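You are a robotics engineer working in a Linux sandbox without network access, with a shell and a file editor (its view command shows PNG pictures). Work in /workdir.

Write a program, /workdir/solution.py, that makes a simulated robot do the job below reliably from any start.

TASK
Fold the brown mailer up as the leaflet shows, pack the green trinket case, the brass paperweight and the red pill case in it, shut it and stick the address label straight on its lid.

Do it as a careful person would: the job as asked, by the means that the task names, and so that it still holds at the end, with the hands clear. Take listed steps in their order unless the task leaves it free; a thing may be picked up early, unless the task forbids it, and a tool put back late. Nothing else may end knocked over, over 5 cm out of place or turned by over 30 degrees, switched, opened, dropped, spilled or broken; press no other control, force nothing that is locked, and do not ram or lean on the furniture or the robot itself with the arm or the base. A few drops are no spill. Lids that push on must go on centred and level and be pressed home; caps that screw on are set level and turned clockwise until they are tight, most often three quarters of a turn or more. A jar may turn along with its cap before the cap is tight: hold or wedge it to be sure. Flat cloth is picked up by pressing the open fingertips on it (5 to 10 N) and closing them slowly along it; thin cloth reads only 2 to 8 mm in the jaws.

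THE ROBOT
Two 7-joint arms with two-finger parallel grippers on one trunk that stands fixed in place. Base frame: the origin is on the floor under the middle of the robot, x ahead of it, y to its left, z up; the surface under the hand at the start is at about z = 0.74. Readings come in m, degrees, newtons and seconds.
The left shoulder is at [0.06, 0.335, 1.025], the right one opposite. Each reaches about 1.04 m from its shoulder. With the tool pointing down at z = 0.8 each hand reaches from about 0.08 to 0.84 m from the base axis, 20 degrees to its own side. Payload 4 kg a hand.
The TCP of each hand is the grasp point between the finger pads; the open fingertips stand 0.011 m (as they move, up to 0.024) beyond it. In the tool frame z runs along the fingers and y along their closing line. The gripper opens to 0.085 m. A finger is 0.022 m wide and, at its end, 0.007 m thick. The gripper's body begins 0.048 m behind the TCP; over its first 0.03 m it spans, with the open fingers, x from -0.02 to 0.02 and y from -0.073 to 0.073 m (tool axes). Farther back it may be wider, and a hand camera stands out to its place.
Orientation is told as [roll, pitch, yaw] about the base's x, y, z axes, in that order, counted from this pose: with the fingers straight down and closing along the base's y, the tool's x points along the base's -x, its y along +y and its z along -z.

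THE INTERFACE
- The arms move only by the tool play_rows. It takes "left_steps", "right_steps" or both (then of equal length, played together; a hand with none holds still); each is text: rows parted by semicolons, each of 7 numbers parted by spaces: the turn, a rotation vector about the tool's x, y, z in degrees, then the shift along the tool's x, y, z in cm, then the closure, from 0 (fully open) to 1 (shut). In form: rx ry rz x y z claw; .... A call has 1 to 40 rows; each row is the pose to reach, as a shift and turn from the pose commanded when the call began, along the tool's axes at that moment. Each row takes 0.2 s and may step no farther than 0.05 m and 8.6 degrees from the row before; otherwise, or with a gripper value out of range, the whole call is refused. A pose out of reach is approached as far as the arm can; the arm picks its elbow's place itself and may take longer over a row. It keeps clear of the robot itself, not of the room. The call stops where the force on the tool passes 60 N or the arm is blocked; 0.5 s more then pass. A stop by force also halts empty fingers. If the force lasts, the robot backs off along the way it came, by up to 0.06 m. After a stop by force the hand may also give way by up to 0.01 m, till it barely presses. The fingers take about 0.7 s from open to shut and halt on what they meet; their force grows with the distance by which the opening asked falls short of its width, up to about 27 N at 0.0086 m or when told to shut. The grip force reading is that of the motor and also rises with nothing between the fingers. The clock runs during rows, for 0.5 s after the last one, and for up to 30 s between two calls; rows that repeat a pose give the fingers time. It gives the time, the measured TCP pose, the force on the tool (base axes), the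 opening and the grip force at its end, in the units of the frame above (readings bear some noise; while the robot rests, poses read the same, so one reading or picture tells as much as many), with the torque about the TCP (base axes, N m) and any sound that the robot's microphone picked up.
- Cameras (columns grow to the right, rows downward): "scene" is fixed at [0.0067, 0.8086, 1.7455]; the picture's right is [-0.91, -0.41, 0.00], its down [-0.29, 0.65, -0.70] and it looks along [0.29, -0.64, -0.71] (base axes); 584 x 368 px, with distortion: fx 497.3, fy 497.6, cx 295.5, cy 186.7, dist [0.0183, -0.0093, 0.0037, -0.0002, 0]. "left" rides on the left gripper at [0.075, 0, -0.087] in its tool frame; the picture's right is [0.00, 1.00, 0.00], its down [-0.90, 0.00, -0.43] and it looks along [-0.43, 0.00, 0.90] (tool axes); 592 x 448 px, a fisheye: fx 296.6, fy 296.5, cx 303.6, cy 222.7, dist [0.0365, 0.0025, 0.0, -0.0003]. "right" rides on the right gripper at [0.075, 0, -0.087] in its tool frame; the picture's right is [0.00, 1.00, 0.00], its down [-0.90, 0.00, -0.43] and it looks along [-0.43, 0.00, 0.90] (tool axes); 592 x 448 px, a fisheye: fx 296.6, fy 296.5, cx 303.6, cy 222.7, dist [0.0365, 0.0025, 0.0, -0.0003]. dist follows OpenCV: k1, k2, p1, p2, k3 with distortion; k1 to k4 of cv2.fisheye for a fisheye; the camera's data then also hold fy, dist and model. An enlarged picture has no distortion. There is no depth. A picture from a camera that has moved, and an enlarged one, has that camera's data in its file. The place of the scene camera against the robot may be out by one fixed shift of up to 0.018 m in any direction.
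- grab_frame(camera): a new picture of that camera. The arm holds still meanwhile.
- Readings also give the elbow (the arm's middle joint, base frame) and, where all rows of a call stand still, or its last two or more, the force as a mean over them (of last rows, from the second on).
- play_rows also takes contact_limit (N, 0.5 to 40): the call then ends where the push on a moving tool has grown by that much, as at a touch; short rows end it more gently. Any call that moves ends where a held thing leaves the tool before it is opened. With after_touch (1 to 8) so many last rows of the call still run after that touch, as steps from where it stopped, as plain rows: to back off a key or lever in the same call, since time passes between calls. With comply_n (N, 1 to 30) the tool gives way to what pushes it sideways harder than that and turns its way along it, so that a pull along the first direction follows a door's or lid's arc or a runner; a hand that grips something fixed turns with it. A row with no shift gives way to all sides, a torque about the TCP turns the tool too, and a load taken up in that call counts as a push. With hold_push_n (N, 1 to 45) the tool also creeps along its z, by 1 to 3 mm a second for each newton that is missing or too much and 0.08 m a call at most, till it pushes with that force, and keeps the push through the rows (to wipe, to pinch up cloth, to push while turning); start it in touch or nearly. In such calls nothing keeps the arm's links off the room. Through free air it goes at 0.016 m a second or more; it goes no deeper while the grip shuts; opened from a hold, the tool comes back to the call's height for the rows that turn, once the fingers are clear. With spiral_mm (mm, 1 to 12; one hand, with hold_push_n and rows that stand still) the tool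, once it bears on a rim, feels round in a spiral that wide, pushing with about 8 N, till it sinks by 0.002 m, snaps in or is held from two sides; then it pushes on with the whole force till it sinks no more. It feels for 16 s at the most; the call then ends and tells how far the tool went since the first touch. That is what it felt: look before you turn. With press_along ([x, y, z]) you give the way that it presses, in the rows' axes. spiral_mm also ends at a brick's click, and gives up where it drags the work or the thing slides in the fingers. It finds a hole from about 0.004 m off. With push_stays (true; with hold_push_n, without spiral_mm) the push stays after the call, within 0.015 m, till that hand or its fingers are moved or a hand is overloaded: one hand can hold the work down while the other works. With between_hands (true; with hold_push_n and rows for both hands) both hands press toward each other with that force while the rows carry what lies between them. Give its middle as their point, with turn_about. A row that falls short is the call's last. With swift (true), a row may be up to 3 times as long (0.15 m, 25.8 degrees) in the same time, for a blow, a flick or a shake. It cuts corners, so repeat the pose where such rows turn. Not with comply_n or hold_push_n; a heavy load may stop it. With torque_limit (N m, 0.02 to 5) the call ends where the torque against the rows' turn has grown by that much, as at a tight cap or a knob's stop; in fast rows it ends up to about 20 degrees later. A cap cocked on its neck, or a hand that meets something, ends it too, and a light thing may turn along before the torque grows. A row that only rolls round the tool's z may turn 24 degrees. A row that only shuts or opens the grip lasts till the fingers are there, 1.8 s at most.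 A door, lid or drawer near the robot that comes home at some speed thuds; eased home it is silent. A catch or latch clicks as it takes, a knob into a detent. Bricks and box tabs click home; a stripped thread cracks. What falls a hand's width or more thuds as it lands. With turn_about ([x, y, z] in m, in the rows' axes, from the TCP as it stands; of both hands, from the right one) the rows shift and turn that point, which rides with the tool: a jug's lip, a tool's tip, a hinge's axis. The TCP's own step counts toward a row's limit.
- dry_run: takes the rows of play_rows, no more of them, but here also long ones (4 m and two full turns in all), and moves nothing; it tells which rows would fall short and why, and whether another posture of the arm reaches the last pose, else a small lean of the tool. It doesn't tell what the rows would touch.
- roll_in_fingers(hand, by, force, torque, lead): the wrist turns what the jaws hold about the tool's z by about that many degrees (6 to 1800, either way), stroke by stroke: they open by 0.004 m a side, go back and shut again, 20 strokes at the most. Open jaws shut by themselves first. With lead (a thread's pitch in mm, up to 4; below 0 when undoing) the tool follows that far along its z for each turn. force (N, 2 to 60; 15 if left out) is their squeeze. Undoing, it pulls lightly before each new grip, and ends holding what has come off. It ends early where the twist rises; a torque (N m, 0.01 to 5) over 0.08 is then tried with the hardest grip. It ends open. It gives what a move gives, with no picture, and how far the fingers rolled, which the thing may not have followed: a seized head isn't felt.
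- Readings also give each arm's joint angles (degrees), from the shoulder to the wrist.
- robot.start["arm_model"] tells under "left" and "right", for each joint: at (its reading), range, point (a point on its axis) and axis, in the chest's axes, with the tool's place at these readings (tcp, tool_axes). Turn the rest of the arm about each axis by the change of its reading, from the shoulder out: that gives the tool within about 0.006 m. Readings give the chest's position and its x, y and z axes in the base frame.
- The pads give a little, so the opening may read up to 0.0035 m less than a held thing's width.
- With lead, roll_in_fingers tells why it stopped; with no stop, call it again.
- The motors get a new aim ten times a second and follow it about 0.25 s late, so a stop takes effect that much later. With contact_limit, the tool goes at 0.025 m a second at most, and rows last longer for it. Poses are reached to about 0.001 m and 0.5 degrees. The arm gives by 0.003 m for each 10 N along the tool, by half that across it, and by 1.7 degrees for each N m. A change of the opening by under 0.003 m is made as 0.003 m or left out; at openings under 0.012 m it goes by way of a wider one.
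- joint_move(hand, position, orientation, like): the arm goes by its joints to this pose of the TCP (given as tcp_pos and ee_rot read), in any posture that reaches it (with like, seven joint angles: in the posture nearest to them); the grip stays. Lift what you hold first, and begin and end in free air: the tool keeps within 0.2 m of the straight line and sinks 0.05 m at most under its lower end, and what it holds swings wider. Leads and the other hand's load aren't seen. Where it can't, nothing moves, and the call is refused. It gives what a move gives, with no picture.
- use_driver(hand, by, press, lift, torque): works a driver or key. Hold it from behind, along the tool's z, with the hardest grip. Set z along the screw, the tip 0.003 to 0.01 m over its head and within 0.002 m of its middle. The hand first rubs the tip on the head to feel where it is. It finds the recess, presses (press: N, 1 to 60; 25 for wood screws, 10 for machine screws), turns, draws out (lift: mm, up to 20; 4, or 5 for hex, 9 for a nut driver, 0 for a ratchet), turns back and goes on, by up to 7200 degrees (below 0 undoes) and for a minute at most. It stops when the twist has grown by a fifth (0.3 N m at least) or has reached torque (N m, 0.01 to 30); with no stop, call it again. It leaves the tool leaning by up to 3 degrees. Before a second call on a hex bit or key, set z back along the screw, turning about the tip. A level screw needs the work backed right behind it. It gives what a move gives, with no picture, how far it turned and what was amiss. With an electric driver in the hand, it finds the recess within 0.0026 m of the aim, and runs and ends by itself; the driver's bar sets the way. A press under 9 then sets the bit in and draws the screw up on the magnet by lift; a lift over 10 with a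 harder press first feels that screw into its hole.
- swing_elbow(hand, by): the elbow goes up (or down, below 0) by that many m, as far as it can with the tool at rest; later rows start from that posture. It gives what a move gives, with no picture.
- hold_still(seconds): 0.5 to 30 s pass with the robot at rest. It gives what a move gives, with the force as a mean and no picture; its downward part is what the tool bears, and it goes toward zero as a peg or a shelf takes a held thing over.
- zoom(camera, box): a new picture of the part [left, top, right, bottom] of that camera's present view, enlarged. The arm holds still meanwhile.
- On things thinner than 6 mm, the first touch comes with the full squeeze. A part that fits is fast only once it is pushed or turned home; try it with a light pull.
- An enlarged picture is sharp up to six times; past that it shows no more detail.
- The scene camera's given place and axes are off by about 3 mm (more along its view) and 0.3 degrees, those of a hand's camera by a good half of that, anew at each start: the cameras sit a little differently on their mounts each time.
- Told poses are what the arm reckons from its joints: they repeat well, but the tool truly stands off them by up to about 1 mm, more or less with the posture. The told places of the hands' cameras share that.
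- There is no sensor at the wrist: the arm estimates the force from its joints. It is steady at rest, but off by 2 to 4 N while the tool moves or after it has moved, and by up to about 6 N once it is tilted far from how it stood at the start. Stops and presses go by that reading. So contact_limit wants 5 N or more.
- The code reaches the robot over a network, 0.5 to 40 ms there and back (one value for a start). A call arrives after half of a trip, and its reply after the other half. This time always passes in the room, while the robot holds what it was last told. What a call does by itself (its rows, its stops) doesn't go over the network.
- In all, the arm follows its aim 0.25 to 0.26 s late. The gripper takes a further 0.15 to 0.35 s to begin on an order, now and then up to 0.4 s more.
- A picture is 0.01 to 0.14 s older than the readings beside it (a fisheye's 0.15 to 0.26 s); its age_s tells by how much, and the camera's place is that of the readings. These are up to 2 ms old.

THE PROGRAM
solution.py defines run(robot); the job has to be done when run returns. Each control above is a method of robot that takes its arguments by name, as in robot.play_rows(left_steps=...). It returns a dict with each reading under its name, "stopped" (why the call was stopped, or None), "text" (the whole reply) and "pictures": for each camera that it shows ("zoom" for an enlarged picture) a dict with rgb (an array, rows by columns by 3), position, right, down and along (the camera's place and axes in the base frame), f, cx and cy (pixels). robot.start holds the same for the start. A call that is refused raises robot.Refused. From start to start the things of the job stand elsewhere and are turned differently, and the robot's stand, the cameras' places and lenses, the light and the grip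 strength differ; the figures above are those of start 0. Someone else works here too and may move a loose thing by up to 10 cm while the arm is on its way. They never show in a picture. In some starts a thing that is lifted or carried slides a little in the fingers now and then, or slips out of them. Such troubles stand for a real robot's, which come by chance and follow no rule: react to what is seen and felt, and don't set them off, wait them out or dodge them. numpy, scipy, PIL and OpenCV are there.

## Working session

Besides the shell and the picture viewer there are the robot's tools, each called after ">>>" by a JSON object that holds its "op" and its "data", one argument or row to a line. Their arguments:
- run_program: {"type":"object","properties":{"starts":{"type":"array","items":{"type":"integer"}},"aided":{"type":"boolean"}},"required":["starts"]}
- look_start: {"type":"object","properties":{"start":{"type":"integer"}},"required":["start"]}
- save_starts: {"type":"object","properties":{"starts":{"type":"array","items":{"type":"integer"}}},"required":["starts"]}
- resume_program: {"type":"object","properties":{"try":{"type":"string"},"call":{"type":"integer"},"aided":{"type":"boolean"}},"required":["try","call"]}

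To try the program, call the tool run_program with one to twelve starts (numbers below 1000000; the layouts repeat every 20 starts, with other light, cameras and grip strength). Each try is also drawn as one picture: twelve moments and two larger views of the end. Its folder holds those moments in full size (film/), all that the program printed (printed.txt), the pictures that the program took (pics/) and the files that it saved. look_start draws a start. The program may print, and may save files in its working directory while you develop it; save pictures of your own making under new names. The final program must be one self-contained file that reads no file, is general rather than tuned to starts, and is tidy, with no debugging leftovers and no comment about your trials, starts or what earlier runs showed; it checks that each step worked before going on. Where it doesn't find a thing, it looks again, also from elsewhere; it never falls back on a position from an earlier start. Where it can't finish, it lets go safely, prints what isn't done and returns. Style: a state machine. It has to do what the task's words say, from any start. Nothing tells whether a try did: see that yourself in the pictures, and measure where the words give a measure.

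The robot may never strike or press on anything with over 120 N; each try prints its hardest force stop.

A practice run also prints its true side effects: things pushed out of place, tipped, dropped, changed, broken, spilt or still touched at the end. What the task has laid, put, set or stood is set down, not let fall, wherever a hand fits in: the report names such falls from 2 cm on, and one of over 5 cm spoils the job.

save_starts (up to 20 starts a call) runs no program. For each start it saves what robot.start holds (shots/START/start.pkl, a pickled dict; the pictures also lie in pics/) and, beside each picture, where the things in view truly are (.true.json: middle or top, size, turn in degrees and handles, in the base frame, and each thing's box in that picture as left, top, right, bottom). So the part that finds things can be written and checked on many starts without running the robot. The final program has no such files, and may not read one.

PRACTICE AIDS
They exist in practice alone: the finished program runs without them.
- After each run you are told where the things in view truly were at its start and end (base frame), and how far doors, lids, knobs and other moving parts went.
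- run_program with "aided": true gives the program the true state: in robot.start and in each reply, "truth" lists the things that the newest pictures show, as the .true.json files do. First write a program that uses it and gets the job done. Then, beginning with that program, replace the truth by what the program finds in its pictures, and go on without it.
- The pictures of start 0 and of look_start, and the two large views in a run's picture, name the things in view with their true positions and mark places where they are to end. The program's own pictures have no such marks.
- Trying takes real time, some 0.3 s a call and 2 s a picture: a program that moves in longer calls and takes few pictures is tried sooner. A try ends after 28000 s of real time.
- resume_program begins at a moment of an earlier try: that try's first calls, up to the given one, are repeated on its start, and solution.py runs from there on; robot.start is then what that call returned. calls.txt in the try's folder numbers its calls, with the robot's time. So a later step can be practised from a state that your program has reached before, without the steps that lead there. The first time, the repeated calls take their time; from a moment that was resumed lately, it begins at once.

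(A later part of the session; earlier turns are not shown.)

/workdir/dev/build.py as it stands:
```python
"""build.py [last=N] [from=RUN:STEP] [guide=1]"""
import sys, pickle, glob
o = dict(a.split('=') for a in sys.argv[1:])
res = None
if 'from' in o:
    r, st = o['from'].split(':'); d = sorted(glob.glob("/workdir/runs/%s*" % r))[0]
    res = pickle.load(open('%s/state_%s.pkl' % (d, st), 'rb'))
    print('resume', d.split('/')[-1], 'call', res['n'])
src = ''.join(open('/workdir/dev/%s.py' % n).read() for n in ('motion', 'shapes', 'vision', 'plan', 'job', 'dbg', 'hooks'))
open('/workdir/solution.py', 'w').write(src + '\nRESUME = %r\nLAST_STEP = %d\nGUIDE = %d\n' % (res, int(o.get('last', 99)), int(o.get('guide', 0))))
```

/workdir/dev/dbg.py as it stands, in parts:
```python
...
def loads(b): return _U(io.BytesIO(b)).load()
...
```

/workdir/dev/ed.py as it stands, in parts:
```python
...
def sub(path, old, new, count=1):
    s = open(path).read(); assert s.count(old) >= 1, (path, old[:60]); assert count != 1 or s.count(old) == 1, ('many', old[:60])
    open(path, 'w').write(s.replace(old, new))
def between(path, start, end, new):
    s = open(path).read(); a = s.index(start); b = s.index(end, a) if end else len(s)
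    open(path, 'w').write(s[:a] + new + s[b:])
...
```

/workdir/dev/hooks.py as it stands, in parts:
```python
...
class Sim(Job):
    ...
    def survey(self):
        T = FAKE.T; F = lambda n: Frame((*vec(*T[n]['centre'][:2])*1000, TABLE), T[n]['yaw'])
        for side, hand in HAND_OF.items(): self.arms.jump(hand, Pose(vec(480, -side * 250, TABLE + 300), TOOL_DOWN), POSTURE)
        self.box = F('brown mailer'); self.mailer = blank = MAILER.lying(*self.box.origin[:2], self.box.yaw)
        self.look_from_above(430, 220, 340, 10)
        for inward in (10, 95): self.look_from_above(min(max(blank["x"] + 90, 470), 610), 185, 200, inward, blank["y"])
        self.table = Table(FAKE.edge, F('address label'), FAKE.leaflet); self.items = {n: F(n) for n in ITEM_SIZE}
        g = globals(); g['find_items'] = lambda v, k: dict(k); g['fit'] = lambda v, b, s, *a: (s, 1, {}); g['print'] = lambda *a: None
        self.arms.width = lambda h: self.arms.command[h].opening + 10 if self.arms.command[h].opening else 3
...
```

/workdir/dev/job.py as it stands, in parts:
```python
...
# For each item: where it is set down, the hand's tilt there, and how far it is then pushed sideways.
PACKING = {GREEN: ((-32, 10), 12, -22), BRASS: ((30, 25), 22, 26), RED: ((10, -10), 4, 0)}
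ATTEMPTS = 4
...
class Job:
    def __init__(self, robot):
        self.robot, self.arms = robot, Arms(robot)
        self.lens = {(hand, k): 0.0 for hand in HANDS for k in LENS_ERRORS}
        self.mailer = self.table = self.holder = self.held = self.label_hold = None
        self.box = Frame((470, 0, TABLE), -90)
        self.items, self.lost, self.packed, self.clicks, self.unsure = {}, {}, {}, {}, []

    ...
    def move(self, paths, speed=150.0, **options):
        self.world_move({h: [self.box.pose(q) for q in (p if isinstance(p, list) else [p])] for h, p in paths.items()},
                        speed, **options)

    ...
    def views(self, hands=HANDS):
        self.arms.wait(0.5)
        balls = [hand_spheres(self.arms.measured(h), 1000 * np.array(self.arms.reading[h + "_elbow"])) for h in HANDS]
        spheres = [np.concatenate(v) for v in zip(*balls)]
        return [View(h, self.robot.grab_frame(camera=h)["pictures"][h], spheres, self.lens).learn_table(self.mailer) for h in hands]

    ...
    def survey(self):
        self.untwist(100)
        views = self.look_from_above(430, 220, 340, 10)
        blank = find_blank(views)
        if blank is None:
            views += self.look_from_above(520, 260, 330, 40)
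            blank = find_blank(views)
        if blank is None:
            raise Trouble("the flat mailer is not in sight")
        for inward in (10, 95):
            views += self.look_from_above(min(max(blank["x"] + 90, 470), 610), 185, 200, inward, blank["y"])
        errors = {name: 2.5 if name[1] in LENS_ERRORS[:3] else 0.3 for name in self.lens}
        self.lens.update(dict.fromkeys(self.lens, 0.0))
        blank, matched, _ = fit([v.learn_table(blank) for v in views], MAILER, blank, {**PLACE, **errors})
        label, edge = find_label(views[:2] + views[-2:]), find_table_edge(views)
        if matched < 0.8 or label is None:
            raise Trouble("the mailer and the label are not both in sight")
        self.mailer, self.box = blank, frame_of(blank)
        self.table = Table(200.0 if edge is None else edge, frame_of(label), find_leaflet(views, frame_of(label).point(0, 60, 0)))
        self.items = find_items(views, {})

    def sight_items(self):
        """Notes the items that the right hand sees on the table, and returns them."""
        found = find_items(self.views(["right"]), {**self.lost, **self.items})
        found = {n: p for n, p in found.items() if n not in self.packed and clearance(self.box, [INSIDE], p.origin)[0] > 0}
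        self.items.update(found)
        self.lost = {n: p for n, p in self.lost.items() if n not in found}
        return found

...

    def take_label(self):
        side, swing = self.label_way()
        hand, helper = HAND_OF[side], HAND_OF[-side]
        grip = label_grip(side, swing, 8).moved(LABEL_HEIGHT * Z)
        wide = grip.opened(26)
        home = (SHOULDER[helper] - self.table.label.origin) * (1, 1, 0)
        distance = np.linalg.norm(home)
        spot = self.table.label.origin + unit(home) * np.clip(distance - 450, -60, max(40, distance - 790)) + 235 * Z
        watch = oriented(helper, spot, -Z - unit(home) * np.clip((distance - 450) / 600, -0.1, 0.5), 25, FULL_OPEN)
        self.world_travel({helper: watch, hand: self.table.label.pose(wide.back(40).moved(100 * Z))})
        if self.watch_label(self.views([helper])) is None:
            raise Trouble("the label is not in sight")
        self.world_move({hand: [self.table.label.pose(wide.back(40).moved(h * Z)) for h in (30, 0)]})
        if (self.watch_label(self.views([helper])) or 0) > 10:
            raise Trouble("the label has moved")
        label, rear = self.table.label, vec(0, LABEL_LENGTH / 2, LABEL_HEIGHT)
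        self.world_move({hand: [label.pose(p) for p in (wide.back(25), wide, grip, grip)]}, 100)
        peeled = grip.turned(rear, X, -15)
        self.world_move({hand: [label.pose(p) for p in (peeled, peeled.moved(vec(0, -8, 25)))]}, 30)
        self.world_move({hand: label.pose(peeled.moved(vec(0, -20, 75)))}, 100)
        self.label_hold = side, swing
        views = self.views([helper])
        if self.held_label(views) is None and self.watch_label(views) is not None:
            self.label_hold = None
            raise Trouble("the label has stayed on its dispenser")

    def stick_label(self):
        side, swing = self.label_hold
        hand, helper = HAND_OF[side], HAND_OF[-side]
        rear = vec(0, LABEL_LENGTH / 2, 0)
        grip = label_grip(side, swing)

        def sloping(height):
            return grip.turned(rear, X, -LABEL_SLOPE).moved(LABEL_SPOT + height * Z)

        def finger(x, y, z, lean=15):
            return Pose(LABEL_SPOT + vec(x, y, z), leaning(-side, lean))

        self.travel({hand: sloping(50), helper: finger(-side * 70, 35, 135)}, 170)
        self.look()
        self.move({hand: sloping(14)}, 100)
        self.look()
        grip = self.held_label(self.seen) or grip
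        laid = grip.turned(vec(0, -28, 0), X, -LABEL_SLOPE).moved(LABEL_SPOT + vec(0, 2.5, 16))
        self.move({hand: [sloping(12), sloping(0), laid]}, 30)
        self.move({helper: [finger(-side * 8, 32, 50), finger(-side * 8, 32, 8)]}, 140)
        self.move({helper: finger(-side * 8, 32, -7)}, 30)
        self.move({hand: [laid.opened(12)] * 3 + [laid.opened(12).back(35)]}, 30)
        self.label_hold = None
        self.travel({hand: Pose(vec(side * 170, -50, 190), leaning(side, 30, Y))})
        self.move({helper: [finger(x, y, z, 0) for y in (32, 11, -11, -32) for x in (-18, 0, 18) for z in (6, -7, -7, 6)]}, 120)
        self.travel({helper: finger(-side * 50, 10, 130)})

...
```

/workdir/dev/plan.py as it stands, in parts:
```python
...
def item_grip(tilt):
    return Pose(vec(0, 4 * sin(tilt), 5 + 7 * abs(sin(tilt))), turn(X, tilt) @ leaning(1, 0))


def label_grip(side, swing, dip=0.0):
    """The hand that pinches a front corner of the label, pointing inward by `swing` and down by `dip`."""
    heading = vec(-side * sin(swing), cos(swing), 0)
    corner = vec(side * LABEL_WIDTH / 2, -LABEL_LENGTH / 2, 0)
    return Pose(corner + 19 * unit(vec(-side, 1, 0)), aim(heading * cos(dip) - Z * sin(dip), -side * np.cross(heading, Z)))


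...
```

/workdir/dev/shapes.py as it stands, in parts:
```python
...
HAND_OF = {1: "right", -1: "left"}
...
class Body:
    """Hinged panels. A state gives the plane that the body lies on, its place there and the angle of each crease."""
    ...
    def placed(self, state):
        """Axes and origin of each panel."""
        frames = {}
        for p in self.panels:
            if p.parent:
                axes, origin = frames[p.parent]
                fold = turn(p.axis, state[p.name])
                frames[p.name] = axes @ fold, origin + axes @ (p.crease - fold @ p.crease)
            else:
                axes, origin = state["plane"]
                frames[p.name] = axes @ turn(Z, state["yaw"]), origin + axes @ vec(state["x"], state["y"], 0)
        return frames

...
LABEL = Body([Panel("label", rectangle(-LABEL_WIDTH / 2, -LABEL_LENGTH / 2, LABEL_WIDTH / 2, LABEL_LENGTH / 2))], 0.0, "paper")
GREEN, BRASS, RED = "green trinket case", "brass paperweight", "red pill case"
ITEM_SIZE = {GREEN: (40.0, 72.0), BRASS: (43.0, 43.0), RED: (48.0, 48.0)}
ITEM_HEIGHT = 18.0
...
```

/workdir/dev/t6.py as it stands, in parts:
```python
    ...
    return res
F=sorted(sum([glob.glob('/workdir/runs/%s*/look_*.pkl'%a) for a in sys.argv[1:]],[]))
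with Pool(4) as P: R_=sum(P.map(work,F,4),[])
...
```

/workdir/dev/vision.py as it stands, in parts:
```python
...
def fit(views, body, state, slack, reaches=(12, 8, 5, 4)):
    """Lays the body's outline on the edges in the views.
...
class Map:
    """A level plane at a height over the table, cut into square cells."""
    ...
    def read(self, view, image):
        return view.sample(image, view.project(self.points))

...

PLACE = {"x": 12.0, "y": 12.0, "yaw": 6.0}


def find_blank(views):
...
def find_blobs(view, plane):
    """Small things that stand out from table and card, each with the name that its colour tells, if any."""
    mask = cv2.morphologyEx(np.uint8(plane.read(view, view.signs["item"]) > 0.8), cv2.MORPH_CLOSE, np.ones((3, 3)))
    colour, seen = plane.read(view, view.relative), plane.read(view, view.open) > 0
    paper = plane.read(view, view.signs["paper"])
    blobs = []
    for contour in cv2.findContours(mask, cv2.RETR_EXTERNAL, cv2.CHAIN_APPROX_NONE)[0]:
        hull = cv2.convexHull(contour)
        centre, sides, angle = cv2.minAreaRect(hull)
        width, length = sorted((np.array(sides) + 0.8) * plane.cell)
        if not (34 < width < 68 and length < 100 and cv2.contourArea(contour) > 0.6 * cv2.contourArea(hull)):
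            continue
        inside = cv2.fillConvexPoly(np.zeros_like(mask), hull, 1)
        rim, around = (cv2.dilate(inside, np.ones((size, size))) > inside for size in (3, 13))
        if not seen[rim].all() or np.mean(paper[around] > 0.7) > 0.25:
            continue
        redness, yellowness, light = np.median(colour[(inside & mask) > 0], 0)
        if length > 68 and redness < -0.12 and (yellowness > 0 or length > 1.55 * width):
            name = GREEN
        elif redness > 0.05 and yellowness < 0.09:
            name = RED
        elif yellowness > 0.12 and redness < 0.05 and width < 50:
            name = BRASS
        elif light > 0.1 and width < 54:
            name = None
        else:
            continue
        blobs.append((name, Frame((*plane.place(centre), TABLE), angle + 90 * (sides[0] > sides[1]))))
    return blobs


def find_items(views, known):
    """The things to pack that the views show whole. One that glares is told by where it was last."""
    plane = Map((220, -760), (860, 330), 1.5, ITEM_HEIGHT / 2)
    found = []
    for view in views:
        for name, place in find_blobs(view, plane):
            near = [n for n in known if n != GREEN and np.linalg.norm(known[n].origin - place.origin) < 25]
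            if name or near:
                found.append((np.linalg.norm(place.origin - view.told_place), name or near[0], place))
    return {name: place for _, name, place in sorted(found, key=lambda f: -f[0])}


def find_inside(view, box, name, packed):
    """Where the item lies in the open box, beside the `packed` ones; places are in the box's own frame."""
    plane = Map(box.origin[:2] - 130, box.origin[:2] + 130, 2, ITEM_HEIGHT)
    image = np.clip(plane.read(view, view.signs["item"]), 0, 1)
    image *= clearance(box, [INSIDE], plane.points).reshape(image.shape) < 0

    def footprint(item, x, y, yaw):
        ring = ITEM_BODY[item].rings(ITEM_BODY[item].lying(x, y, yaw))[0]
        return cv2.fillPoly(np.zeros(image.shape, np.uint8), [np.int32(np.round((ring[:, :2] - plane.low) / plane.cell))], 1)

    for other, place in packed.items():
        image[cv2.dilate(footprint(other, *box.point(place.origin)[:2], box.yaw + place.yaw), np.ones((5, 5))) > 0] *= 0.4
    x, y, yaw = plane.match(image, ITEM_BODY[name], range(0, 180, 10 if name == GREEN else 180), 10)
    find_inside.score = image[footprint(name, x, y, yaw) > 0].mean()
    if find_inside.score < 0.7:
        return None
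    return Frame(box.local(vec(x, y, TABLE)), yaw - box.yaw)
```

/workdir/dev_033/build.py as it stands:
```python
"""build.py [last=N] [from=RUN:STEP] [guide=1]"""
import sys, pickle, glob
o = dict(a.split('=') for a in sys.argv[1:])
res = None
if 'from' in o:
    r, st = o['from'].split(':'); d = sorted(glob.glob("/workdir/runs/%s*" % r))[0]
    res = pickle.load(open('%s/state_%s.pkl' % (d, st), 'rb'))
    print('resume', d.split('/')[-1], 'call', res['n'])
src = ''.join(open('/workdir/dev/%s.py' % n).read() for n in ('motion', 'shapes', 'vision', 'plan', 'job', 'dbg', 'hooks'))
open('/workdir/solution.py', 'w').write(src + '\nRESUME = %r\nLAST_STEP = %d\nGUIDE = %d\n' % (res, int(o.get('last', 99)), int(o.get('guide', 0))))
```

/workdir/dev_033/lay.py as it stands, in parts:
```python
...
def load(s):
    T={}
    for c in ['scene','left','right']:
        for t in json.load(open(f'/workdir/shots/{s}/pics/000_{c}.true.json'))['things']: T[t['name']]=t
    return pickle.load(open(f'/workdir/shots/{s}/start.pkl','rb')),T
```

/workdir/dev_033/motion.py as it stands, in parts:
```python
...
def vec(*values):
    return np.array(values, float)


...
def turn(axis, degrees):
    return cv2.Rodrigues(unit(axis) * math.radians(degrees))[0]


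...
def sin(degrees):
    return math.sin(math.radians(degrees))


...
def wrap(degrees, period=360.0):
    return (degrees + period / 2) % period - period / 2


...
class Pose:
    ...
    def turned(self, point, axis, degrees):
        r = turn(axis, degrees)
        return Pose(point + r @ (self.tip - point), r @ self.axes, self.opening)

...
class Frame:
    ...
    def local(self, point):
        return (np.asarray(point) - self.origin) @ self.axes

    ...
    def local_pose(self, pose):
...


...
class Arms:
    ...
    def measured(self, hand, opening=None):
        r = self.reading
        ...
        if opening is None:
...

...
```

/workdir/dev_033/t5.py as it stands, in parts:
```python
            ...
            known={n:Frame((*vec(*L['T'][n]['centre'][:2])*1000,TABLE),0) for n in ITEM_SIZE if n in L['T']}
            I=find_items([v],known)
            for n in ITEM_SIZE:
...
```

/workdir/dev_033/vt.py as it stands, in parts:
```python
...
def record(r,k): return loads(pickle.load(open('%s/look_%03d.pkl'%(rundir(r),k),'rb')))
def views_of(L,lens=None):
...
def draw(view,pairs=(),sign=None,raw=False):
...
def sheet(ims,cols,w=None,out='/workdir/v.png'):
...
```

```bash
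cd /workdir; python3 - <<'E'
import pickle,numpy as np
np.set_printoptions(precision=2,suppress=True,linewidth=200)
R=pickle.load(open('/tmp/blobs.pkl','rb'))
for th in (0.8,0.6):
    print('TH',th)
    for r in R:
        for b in r['B'][th]:
            n=[n for n,p in r['T'].items() if np.linalg.norm(p[:2]-b['p'])<18]
            if not n: print(r['r'],r['k'],r['hand'][0],np.int32(b['p']),'%.0f %.0f'%(b['w'],b['l']),b['c'],'%.2f %.2f %.2f'%(b['fill'],b['rnd'],b['around']))
E
```

```text
TH 0.8
031_0 2 l [ 826 -195] 31 99 [-0.13 -0.16  0.39] 0.95 0.73 0.53
031_10 1 l [ 482 -354] 43 44 [ 0.18 -0.01  0.03] 0.97 0.79 0.20
031_3 3 l [834 286] 39 41 [ 0.08  0.16 -0.08] 0.92 0.88 0.51
031_3 3 l [811 251] 34 35 [-0.12 -0.12  0.4 ] 0.95 0.85 0.49
031_8 1 r [845 198] 28 31 [-0.12 -0.12  0.4 ] 0.96 0.86 0.31
032_0 2 l [ 825 -195] 31 99 [-0.13 -0.15  0.4 ] 0.96 0.74 0.52
032_3 2 r [816 294] 29 46 [-0.11 -0.11  0.31] 0.96 0.70 0.35
032_3 3 l [835 289] 38 50 [ 0.08  0.16 -0.08] 0.83 0.88 0.48
032_3 3 l [810 250] 34 35 [-0.12 -0.12  0.4 ] 0.96 0.85 0.49
032_8 1 r [845 197] 28 31 [-0.12 -0.12  0.4 ] 0.97 0.85 0.32
033_0 2 l [ 825 -195] 31 100 [-0.13 -0.15  0.4 ] 0.95 0.73 0.53
033_3 3 l [834 286] 38 43 [ 0.08  0.16 -0.08] 0.90 0.89 0.51
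033_3 3 l [811 251] 34 35 [-0.12 -0.12  0.4 ] 0.96 0.85 0.49
033_6 1 r [ 817 -181] 54 84 [ 0.07  0.18 -0.12] 0.95 0.88 0.61
033_6 1 r [ 811 -232] 37 78 [-0.13 -0.12  0.34] 0.97 0.86 0.53
033_6 1 r [ 808 -266] 29 91 [ 0.06  0.18 -0.11] 0.82 0.85 0.63
033_8 1 r [845 197] 28 31 [-0.12 -0.12  0.4 ] 0.97 0.86 0.33
034_19 1 l [ 806 -236] 36 98 [-0.13 -0.13  0.35] 0.96 0.80 0.51
034_19 1 r [ 803 -193] 37 76 [-0.13 -0.13  0.35] 0.97 0.88 0.50
034_6 1 r [ 817 -181] 54 84 [ 0.07  0.18 -0.12] 0.94 0.87 0.58
034_6 1 r [ 812 -231] 38 76 [-0.13 -0.12  0.34] 0.96 0.89 0.53
034_6 1 r [ 808 -266] 29 92 [ 0.06  0.18 -0.11] 0.86 0.84 0.62
TH 0.6
031_3 2 r [789 248] 30 60 [ 0.07  0.14 -0.2 ] 0.77 0.63 0.41
031_4 1 l [846 162] 29 42 [-0.11 -0.13  0.37] 0.97 0.74 0.34
031_4 3 l [485 313] 33 34 [-0.01 -0.08 -0.35] 0.63 0.70 0.55
031_8 1 r [844 197] 30 33 [-0.12 -0.12  0.39] 0.97 0.86 0.30
031_8 1 r [840 153] 37 43 [ 0.07  0.12 -0.24] 0.85 0.71 0.46
032_3 2 r [785 245] 28 70 [ 0.07  0.13 -0.25] 0.70 0.65 0.37
032_8 1 l [838 125] 32 51 [ 0.07  0.12 -0.27] 0.77 0.67 0.45
032_8 1 r [844 197] 30 34 [-0.12 -0.12  0.4 ] 0.96 0.84 0.32
032_8 1 r [840 153] 38 42 [ 0.07  0.12 -0.24] 0.79 0.71 0.45
033_3 2 r [787 248] 29 66 [ 0.07  0.14 -0.23] 0.80 0.64 0.40
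033_8 1 l [838 125] 31 50 [ 0.07  0.12 -0.27] 0.83 0.68 0.46
033_8 1 r [844 197] 30 33 [-0.12 -0.12  0.39] 0.98 0.89 0.32
033_8 1 r [840 153] 35 45 [ 0.07  0.12 -0.24] 0.83 0.72 0.44
034_16 50 r [849  41] 33 46 [ 0.08  0.13 -0.28] 0.70 0.71 0.45
```

```bash
cd /workdir; cat dev/ed.py; python3 - <<'E'
exec(open('dev/ed.py').read())
sub(V,'view.signs["item"]) > 0.8), cv2.MORPH_CLOSE','view.signs["item"]) > 0.7), cv2.MORPH_CLOSE')
sub(V,'if not (34 < width < 68','if not (30 < width < 68')
sub(V,'elif yellowness > 0.12 and redness < 0.05 and width < 50:','elif yellowness > 0.14 and redness < 0.06 and width < 50:')
sub(V,'elif light > 0.1 and width < 54:','elif light > 0.1 and 36 < width < 54 and length < 64:')
between(V,'def find_items(','def find_inside(','''def find_items(views, known, wanted):
    """The things to pack that the views show whole.

    One that glares is told by where it was last, or by being the only round one of the `wanted` that is still missing.
    """
    plane = Map((220, -760), (860, 200), 1.5, ITEM_HEIGHT / 2)
    blobs = [(np.linalg.norm(place.origin - v.told_place), name, place) for v in views for name, place in find_blobs(v, plane)]
    blobs.sort(key=lambda blob: -blob[0])
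    found = {name: place for _, name, place in blobs if name}
    for _, name, place in blobs:
        if name is None:
            near = [n for n, p in {**known, **found}.items() if np.linalg.norm(p.origin - place.origin) < 25]
            names = near or [n for n in (BRASS, RED) if n in wanted and n not in found]
            name = names[0] if len(names) == 1 and GREEN not in names else None
        if name:
            found[name] = place
    return found


''')
sub(J,'self.items = find_items(views, {})','self.items = find_items(views, {}, ITEM_SIZE)')
sub(J,'''        found = find_items(self.views(["right"]), {**self.lost, **self.items})
''','''        wanted = [n for n in ITEM_SIZE if n not in self.items and n not in self.packed]
        found = find_items(self.views(["right"]), {**self.lost, **self.items}, wanted)
''')
sub(J,'PACKING = {GREEN: ((-32, 10), 12, -22), BRASS: ((30, 25), 22, 26), RED: ((10, -10), 4, 0)}','PACKING = {GREEN: ((-32, 10), 12, -22), BRASS: ((30, -14), 2, 27), RED: ((9, 21), 22, 0)}')
sub(P,'5 + 7 * abs(sin(tilt))','3 + 10 * abs(sin(tilt))')
sub(H,"g['find_items'] = lambda v, k: dict(k)","g['find_items'] = lambda v, k, w: dict(k)")
sub('/workdir/dev/t5.py','find_items([v],known)','find_items([v],known,[])')
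E
cat dev/t3.py; cat dev/F
```

```text
import re
def sub(path, old, new, count=1):
    s = open(path).read(); assert s.count(old) >= 1, (path, old[:60]); assert count != 1 or s.count(old) == 1, ('many', old[:60])
    open(path, 'w').write(s.replace(old, new))
def between(path, start, end, new):
    s = open(path).read(); a = s.index(start); b = s.index(end, a) if end else len(s)
    open(path, 'w').write(s[:a] + new + s[b:])
J, V, P, S, M, H = ('/workdir/dev/%s.py' % n for n in ('job', 'vision', 'plan', 'shapes', 'motion', 'hooks'))
exec(open('/workdir/dev/vt.py').read())
for s in sys.argv[1:] or '0 2 3 4 5 7 8 9 10 11 12 13'.split():
    r='031_'+s; lens=new_lens(); n=2 if s=='11' else 3
    Ls=[record(r,k) for k in range(1,n+1)]; T={}
    for L in Ls: T.update(L['T'])
    V=[v for L in Ls for v in views_of(L,lens)]
    b=find_blank(V[:2]); out=[s,'first',err(b,T['brown mailer'])]
    if b is None: b=true_state({'T':T,'mailer':None})
    errors = {name: 2.5 if name[1] in LENS_ERRORS[:3] else 0.3 for name in lens}
    b,m,_=fit([v.learn_table(b) for v in V],MAILER,b,{**PLACE,**errors})
    out+=['cal',err(b,T['brown mailer']),'%.2f'%m,'each']+['%.2f'%fit([v],MAILER,b,{'x':.1},(4,))[1] for v in V]
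    out+=['label',err(find_label(V[:2]+V[-2:]),T['address label'])]
    I=find_items(V,{})
    out+=[n[0]+':'+err({'x':I[n].origin[0],'y':I[n].origin[1],'yaw':I[n].yaw},T[n],180 if n==GREEN else 0) if n in I and n in T else n[0]+':-' for n in ITEM_SIZE]
    print(*out)
    if len(sys.argv)>1: sheet([draw(v,[(MAILER,b)]) for v in V],3,480)
#!/bin/bash
cd /workdir; (python3 dev/fake.py 0 1 2 3 4 5 6 7 8 9 > /tmp/f1.txt 2>&1 &  python3 dev/fake.py 10 11 12 13 14 15 16 17 18 19 > /tmp/f2.txt 2>&1; wait); cat /tmp/f1.txt /tmp/f2.txt | sed 's/2front_.hh=8. //' | cut -c1-300
```

```bash
cd /workdir; sed -i 's/I=find_items(V,{})/I=find_items(V,{},ITEM_SIZE)/' dev/t3.py; grep -h -A2 '^18' runs/034*/log.txt runs/033*/log.txt | cut -c1-200; python3 - <<'E'
exec(open('/workdir/dev/vt.py').read())
import os
for d in sorted(glob.glob('runs/034*')+glob.glob('runs/033*')):
    r=d.split('/')[-1].replace('start','')
    F=sorted(glob.glob(d+'/look_*.pkl')); out=[]
    for f in F[-7:]:
        L=record(r,int(f[-7:-4]))
        if L['tag'][:2] in ('18','19','20'):
            t=L['T'].get('address label'); m=L['T'].get('brown mailer')
            if t and m:
                b=Frame(vec(*m['centre'][:2],0.74)*1000,m['yaw'])
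                out.append('%s L(%.0f,%.0f,%.0f) y%.0f t%s box(%.0f,%.0f,%.0f)'%(L['tag'][:2],*b.local(vec(*t['centre'])*1000),wrap(t['yaw']-m['yaw'],180),t['tilt'],*b.origin[:2],m['yaw']))
    print(r,' | '.join(out))
E
```

```text
18take_l #391 t634: held 3,8,3.0
19stick_ #402 t655: held 1,6,3.3
20check_ #418 t692: 62 mv11
--
18take_l #415 t682: held None
19stick_ #426 t702: held 1,5,2.3
20check_ #442 t738: 65 mv11
--
18take_l #424 t695: held -1,1,-0.4
19stick_ #435 t716: held 2,6,-1.0
20check_ #451 t753:
--
18take_l #415 t694: held -0,8,3.5
19stick_ #426 t715: held 1,7,2.1
20check_ #442 t752: 66 mv8
--
18take_l #435 t698: held 1,7,4.7
19stick_ #446 t719: held -0,5,2.4
20check_ #462 t755:
--
18take_l #405 t663:
19stick_ #414 t684: 61 e-1,-1,-0 62 e0,-1,-0 lfe=90/80
--
18take_l #463 t712:
19stick_ #472 t731: 69 e-1,-1,-0 70 e-1,0,-0
--
18take_l #457 t743:
19stick_ #466 t764: 68 e1,1,-0 69 e3,1,-0
--
18take_l #422 t687:
19stick_ #431 t706: 63 e-1,-1,1 64 e-1,0,0
033_0 18 L(-419,9,75) y-21 t0 box(513,-86,-86) | 18 L(-419,9,75) y-21 t0 box(513,-86,-86) | 19 L(21,3,129) y3 t36 box(513,-86,-86) | 19 L(21,3,94) y2 t36 box(513,-86,-86)
033_11 
033_14 18 L(-339,150,75) y8 t0 box(515,-92,-85) | 18 L(-339,150,75) y8 t0 box(515,-92,-85) | 19 L(19,4,127) y-1 t36 box(515,-92,-85) | 19 L(21,5,90) y-2 t35 box(515,-92,-85)
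033_3 18 L(-372,-31,75) y33 t0 box(522,-70,-86) | 18 L(-372,-31,75) y33 t0 box(522,-70,-86) | 19 L(22,1,127) y4 t36 box(522,-70,-86) | 19 L(19,2,91) y4 t36 box(522,-70,-86)
033_6 
033_8 18 L(-503,2,75) y-11 t0 box(516,-91,-86) | 18 L(-503,2,75) y-11 t0 box(516,-91,-86) | 19 L(20,3,128) y-1 t36 box(516,-91,-86) | 19 L(19,5,92) y-1 t36 box(516,-91,-86)
034_1 18 L(-385,-29,75) y-3 t0 box(524,-72,-86) | 18 L(-385,-29,75) y-3 t0 box(524,-72,-86) | 18 L(-385,-50,155) y-3 t27 box(524,-72,-86) | 19 L(18,1,128) y0 t36 box(524,-72,-86) | 19 L(19,1,92) y0 t36 box(524,-72,-86) | 20 L(18,2,59) y2 t2 box(523,-61,-85)
034_11 18 L(-221,141,75) y-1 t0 box(523,-115,-87) | 18 L(-221,141,75) y-1 t0 box(523,-115,-87) | 18 L(-220,120,154) y0 t27 box(523,-115,-87) | 19 L(19,2,128) y1 t36 box(523,-115,-87) | 19 L(19,2,92) y2 t36 box(523,-115,-87) | 20 L(18,4,59) y3 t2 box(522,-104,-86)
034_16 18 L(-322,56,75) y14 t0 box(524,-73,-87) | 18 L(-322,56,75) y14 t0 box(524,-73,-87) | 18 L(-315,37,152) y18 t29 box(524,-73,-87) | 19 L(20,1,127) y3 t36 box(524,-73,-87) | 19 L(19,0,91) y3 t36 box(524,-73,-87) | 20 L(22,2,59) y1 t2 box(525,-74,-87)
034_19 18 L(-304,-9,75) y-19 t0 box(525,-73,-86) | 18 L(-304,-9,75) y-19 t0 box(525,-73,-86) | 18 L(-312,-29,152) y-21 t28 box(525,-73,-86) | 19 L(19,1,126) y0 t36 box(525,-73,-86) | 19 L(19,1,90) y0 t36 box(525,-73,-86) | 20 L(19,5,59) y1 t2 box(525,-65,-85)
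034_5 
034_6 18 L(-305,56,75) y-26 t0 box(528,-73,-86) | 18 L(-305,56,75) y-26 t0 box(528,-73,-86) | 18 L(-315,38,153) y-27 t28 box(528,-73,-86) | 19 L(21,2,127) y-1 t36 box(528,-73,-86) | 19 L(21,2,92) y-1 t36 box(528,-73,-86) | 20 L(18,5,59) y2 t2 box(527,-69,-86)
```

```bash
cd /workdir; ls runs/034_start1 | grep -v -e look_ -e state_; cat > /tmp/lab.py <<'E'
exec(open('/workdir/dev/vt.py').read())
class B2(Body):
    def placed(self, s):
        axes, origin = s['plane']; g=s['g']
        r=turn(X,s['pitch'])@turn(Y,s['roll'])
        return Body.placed(self,{**s,'plane':(axes@r, origin+axes@(g-r@g)+axes[:,2]*s['h'])})
L2=B2(LABEL.panels,0.0,'paper')
ims=[]
for d in sorted(glob.glob('runs/034*')+glob.glob('runs/033*')):
    r=d.split('/')[-1].replace('start','')
    F=sorted(glob.glob(d+'/look_*.pkl'))
    if not glob.glob(d+'/state_19.pkl'): continue
    st=loads(pickle.load(open(d+'/state_19.pkl','rb'))['self']); side,swing=st['label_hold']
    for f in F[-4:]:
        L=record(r,int(f[-7:-4]))
        if L['tag'][:2]!='19': continue
        q=R(); q.start=L['reading']; hand=Arms(q).measured(HAND_OF[side]); grip=label_grip(side,swing)
        axes = hand.axes @ grip.axes.T
        guess = {"plane": (axes, hand.tip - axes @ grip.tip), "x": 0.0, "y": 0.0, "yaw": 0.0,'pitch':0.,'roll':0.,'h':0.,'g':grip.tip}
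        V_=[v for v in views_of(L) if v.hand!=HAND_OF[side]]
        t=L['T']['address label']; c=(vec(*t['centre'])*1000-guess['plane'][1])@axes
        o='%s s%d,%d true c%s y%.1f'%(r,side,swing,np.int32(np.round(c)),wrap(t['yaw']-L['mailer']['yaw'],180))
        for free in ({},{'pitch':8.,'roll':8.}):
            s,m,db=fit(V_,L2,guess,{**PLACE,**free},(20,12,6,4,4))
            o+=' | '+' '.join('%.1f'%s[k] for k in ('x','y','yaw','pitch','roll'))+' m%.2f'%m
        print(o)
    ims.append(draw(V_[0],[(L2,s)],raw=True))
sheet(ims[:6],3,480)
E
python3 /tmp/lab.py
```

```text
calls.txt
film
film.png
log.txt
pics
printed.txt
solution.py
trace.txt
033_0 s-1,40 true c[ 1  0 -2] y2.5 | -0.1 -4.8 -3.3 0.0 0.0 m0.56 | 1.4 -0.1 -1.5 -4.5 -4.8 m1.00
033_0 s-1,40 true c[ 1  0 -2] y1.7 | 0.8 -4.6 -3.0 0.0 0.0 m0.67 | 1.3 -0.1 -1.2 -4.3 -3.6 m1.00
033_14 s-1,50 true c[-2  3 -3] y-1.2 | 1.4 -6.9 -4.7 0.0 0.0 m0.86 | 0.1 0.8 -2.2 -4.6 0.8 m1.00
033_14 s-1,50 true c[-1  3 -3] y-2.2 | 1.0 -6.0 -4.2 0.0 0.0 m0.84 | -0.1 0.6 -2.2 -4.4 0.9 m1.00
033_3 s1,60 true c[ 2  1 -5] y3.7 | -1.7 -7.8 2.1 0.0 0.0 m0.73 | 1.6 0.5 -0.1 -4.1 -6.4 m1.00
033_3 s1,60 true c[ 1  1 -5] y3.7 | -0.8 -7.0 1.5 0.0 0.0 m0.76 | 1.6 0.5 -0.2 -4.1 -5.9 m1.00
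033_8 s-1,40 true c[-1  1 -3] y-0.5 | 0.4 -7.1 -3.5 0.0 0.0 m0.86 | -0.8 -0.3 -1.2 -4.3 0.6 m1.00
033_8 s-1,40 true c[-1  1 -3] y-0.5 | 0.3 -7.1 -3.2 0.0 0.0 m0.86 | -0.7 -0.4 -1.1 -4.5 0.7 m1.00
034_1 s-1,50 true c[-1 -2 -3] y-0.1 | 0.2 -7.5 -3.5 0.0 0.0 m0.81 | -0.1 -2.1 -1.5 -4.2 -1.7 m1.00
034_1 s-1,50 true c[-1 -2 -3] y-0.1 | 0.3 -7.2 -3.3 0.0 0.0 m0.84 | -0.3 -1.9 -1.4 -4.1 -0.5 m1.00
034_11 s-1,50 true c[-1  0 -3] y1.1 | -0.5 -6.7 -2.7 0.0 0.0 m0.69 | -0.2 -1.3 -0.6 -4.3 -3.0 m1.00
034_11 s-1,50 true c[-1  0 -2] y1.9 | 0.1 -6.1 -2.3 0.0 0.0 m0.73 | 0.2 -1.4 -0.4 -4.3 -2.9 m1.00
034_16 s1,60 true c[ 1  0 -5] y3.0 | -2.7 -7.3 1.4 0.0 0.0 m0.65 | 0.6 0.7 -0.3 -3.6 -6.8 m1.00
034_16 s1,60 true c[ 0 -1 -5] y2.9 | -2.0 -6.1 1.0 0.0 0.0 m0.76 | 0.4 0.6 -0.3 -3.7 -6.1 m1.00
034_19 s-1,40 true c[-2 -1 -5] y0.4 | 0.4 -8.4 -2.2 0.0 0.0 m0.86 | -1.1 -1.6 0.1 -4.2 0.9 m1.00
034_19 s-1,40 true c[-2  0 -5] y-0.1 | -0.1 -8.1 -2.1 0.0 0.0 m0.84 | -1.3 -1.5 0.1 -4.5 1.2 m1.00
034_6 s-1,40 true c[ 0  0 -4] y-0.6 | 1.5 -7.1 -2.8 0.0 0.0 m0.86 | -0.5 0.3 -0.5 -3.9 2.6 m1.00
034_6 s-1,40 true c[ 0  1 -3] y-0.9 | 1.2 -6.2 -2.4 0.0 0.0 m0.84 | -0.3 0.3 -0.5 -3.9 2.2 m1.00
```

View /workdir/v.png

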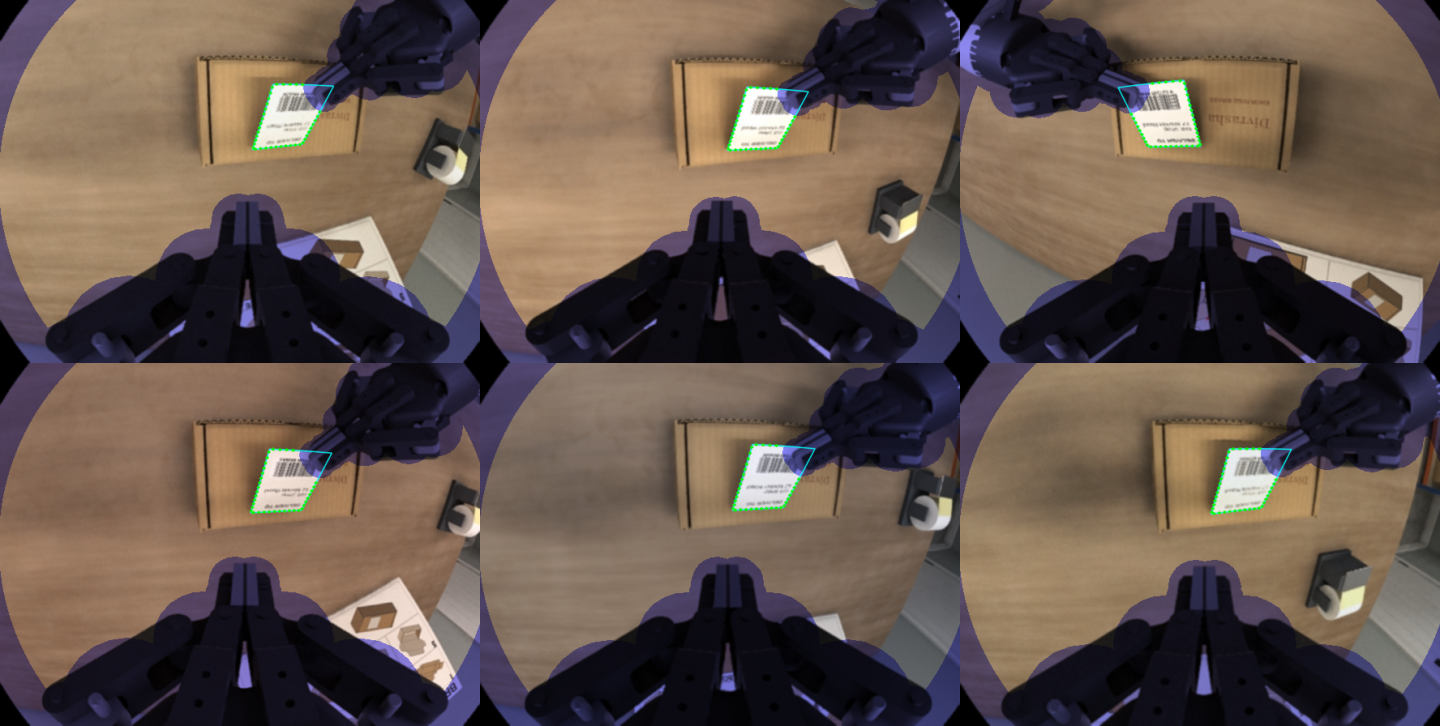

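```bash
cd /workdir; python3 - <<'E'
exec(open('dev/ed.py').read())
sub(S,'''                frames[p.name] = axes @ turn(Z, state["yaw"]), origin + axes @ vec(state["x"], state["y"], 0)
''','''                sag = cv2.Rodrigues(np.radians([state.get("pitch", 0.0), state.get("roll", 0.0), 0.0]))[0]
                frames[p.name] = axes @ sag @ turn(Z, state["yaw"]), origin + axes @ vec(state["x"], state["y"], state.get("z", 0))
''')
between(J,'        guess = {"plane": (axes, hand.tip','    def take_label','''        guess = {"plane": (axes, hand.tip - axes @ grip.tip), **dict.fromkeys({**PLACE, **SAG}, 0.0)}
        label, matched, _ = fit([v for v in views if v.hand != HAND_OF[side]], LABEL, guess, {**PLACE, **SAG}, (20, 12, 6, 4, 4))
        if matched < 0.6:
            return None
        return Frame((label["x"], label["y"], 0), label["yaw"]).local_pose(grip).turned(0 * X, Y, -label["roll"])

''')
sub(V,'PLACE = {"x": 12.0, "y": 12.0, "yaw": 6.0}\n','PLACE = {"x": 12.0, "y": 12.0, "yaw": 6.0}\nSAG = {"z": 3.0, "pitch": 8.0, "roll": 8.0}\n')
s=open('/tmp/lab.py').read()
s=s.replace("L2=B2(LABEL.panels,0.0,'paper')","L2=LABEL").replace("'h':0.,","'z':0.,").replace("for free in ({},{'pitch':8.,'roll':8.})","for free in (SAG,)").replace("'pitch','roll'))","'z','pitch','roll'))").replace("if L['tag'][:2]!='19': continue","if L['tag'][:2]!='19' and not (L['tag'][:2]=='18' and L['T']['address label']['tilt']>10): continue").replace("F[-4:]","F[-4:]")
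open('/tmp/lab.py','w').write(s)
E
grep -n '"pitch"\|"roll"' dev/vision.py; python3 /tmp/lab.py
```

```text
3:LENS_ERRORS = ("right", "down", "along", "pitch", "pan", "roll")
214:SAG = {"z": 3.0, "pitch": 8.0, "roll": 8.0}
033_0 s-1,40 true c[ 1  0 -2] y2.5 | 1.9 -0.9 -1.2 0.2 -4.8 -5.0 m1.00
033_0 s-1,40 true c[ 1  0 -2] y1.7 | 2.0 -1.2 -1.0 0.3 -4.7 -3.8 m1.00
033_14 s-1,50 true c[-2  3 -3] y-1.2 | 1.6 -1.6 -2.1 -0.3 -5.5 0.2 m1.00
033_14 s-1,50 true c[-1  3 -3] y-2.2 | 1.2 -1.6 -2.1 -0.1 -5.2 0.3 m1.00
033_3 s1,60 true c[ 2  1 -5] y3.7 | -0.4 -2.6 -0.1 -0.5 -5.4 -5.4 m1.00
033_3 s1,60 true c[ 1  1 -5] y3.7 | -0.0 -2.4 -0.0 -0.4 -5.2 -4.8 m1.00
033_8 s-1,40 true c[-1  1 -3] y-0.5 | 0.6 -2.4 -1.0 -0.1 -5.1 0.0 m1.00
033_8 s-1,40 true c[-1  1 -3] y-0.5 | 0.4 -2.5 -1.1 -0.2 -5.2 0.1 m1.00
034_1 s-1,50 true c[-1 -3 -2] y-3.1 | 0.4 -3.5 -0.9 -0.3 -5.3 -5.6 m1.00
034_1 s-1,50 true c[-1 -2 -3] y-0.1 | 0.9 -3.4 -1.3 0.0 -4.7 -2.1 m1.00
034_1 s-1,50 true c[-1 -2 -3] y-0.1 | 0.6 -3.6 -1.3 0.1 -4.7 -0.9 m1.00
034_11 s-1,50 true c[ 0  0 -2] y0.1 | 4.4 8.8 -8.8 3.1 12.1 -10.7 m0.61
034_11 s-1,50 true c[-1  0 -3] y1.1 | 0.6 -2.5 -0.4 0.1 -4.8 -3.3 m1.00
034_11 s-1,50 true c[-1  0 -2] y1.9 | 0.9 -2.5 -0.3 0.1 -4.7 -3.2 m1.00
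034_16 s1,60 true c[ 1  0 -6] y18.0 | 0.5 -8.4 0.9 0.5 -11.5 -4.7 m0.92
034_16 s1,60 true c[ 1  0 -5] y3.0 | -1.6 -2.7 -0.3 -0.2 -5.0 -5.7 m1.00
034_16 s1,60 true c[ 0 -1 -5] y2.9 | -1.4 -2.6 -0.2 0.0 -4.9 -5.1 m1.00
034_19 s-1,40 true c[-1 -1 -4] y-20.6 | 1.2 -3.2 -0.2 -0.6 -6.0 0.2 m1.00
034_19 s-1,40 true c[-2 -1 -5] y0.4 | 0.2 -3.4 0.2 -0.3 -4.9 0.4 m1.00
034_19 s-1,40 true c[-2  0 -5] y-0.1 | -0.1 -3.7 0.1 0.0 -5.3 0.6 m1.00
034_6 s-1,40 true c[-1  0 -4] y-26.6 | 1.2 -2.7 -0.8 -0.3 -6.2 -0.3 m1.00
034_6 s-1,40 true c[ 0  0 -4] y-0.6 | 1.4 -2.4 -0.4 0.0 -4.9 1.7 m1.00
034_6 s-1,40 true c[ 0  1 -3] y-0.9 | 1.2 -2.2 -0.5 0.1 -4.8 1.4 m1.00
```

```bash
cd /workdir; python3 - <<'E'
exec(open('dev/ed.py').read())
sub(J,'''        self.move({helper: [finger(x, y, z, 0) for y in (32, 11, -11, -32) for x in (-18, 0, 18) for z in (6, -7, -7, 6)]}, 120)
''','''        dabs = [(x * (-1) ** row, y) for row, y in enumerate((32, 11, -11, -32)) for x in (-18, 0, 18)]
        self.move({helper: [finger(x, y, z, 0) for x, y in dabs for z in (7, 7, -7, -7, 7)]}, 120)
''')
E
python3 dev/build.py && time dev/F
```

```text
0 t=469 (460,-70,-87) (510,-100,-87) 15wing[j:l7=3]
1 t=477 (470,-60,-87) (510,-110,-87) (520,-70,-87) 15wing[j:l7=3]
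2 t=471 (460,-60,-87) (510,-90,-87) 15wing[j:l7=3]
3 t=481 (450,-210,-94) (510,-130,-87) (520,-70,-87) 15wing[j:l7=3]
4 t=471 (470,-60,-87) (510,-90,-87) 14wing[j:l7=2] 15wing[j:l7=3]
5 t=481 (480,-60,-87) (520,-120,-87) (520,-70,-87) 8side_w[disp=11] 15wing[j:l7=3]
6 t=480 (450,-50,-87) (490,-170,-80) (520,-70,-87) 6ears[j:r7=1] 14wing[j:l7=2] 15wing[j:l7=3 disp=9]
7 t=480 (480,-60,-87) (500,-140,-87) (520,-70,-87) 15wing[j:l7=3]
8 t=473 (460,-60,-87) (510,-90,-87) 14wing[j:l7=2] 15wing[j:l7=3]
9 t=465 (480,-60,-87) (510,-90,-87) 14wing[j:l7=2] 15wing[j:l7=3]
10 t=482 (470,-60,-87) (490,-170,-87) (520,-70,-87) 14wing[j:l7=2] 15wing[j:l7=3]
11 t=476 (480,-110,-87) (480,-180,-80) (520,-110,-87) 6ears[j:r7=1] 14wing[j:l7=3] 15wing[j:l7=2]
12 t=478 (480,-60,-87) (510,-150,-87) (520,-70,-87) 14wing[j:l7=3] 15wing[j:l7=3 disp=13]
13 t=467 (480,-60,-87) (510,-90,-87) 14wing[j:l7=2] 15wing[j:l7=3]
14 t=468 (480,-60,-87) (510,-90,-87) 14wing[j:l7=2] 15wing[j:l7=3]
15 t=480 (470,-60,-87) (510,-150,-87) (520,-70,-87) 14wing[j:l7=4] 15wing[j:l7=3]
16 t=479 (470,-60,-87) (500,-120,-80) (520,-70,-87) 6ears[j:r7=2] 14wing[j:l7=2] 15wing[j:l7=3]
17 t=476 (470,-60,-87) (490,-170,-87) (520,-70,-87) 14wing[j:l7=4] 15wing[j:l7=3]
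18 t=468 (480,-60,-87) (510,-90,-87) 14wing[j:l7=4] 15wing[j:l7=3]
19 t=481 (460,-70,-94) (490,-180,-80) (520,-70,-87) 6ears[j:r7=1] 14wing[j:l7=4] 15wing[j:l7=3 disp=9]
real	3m52.253s
user	6m57.063s
sys	0m17.775s
```

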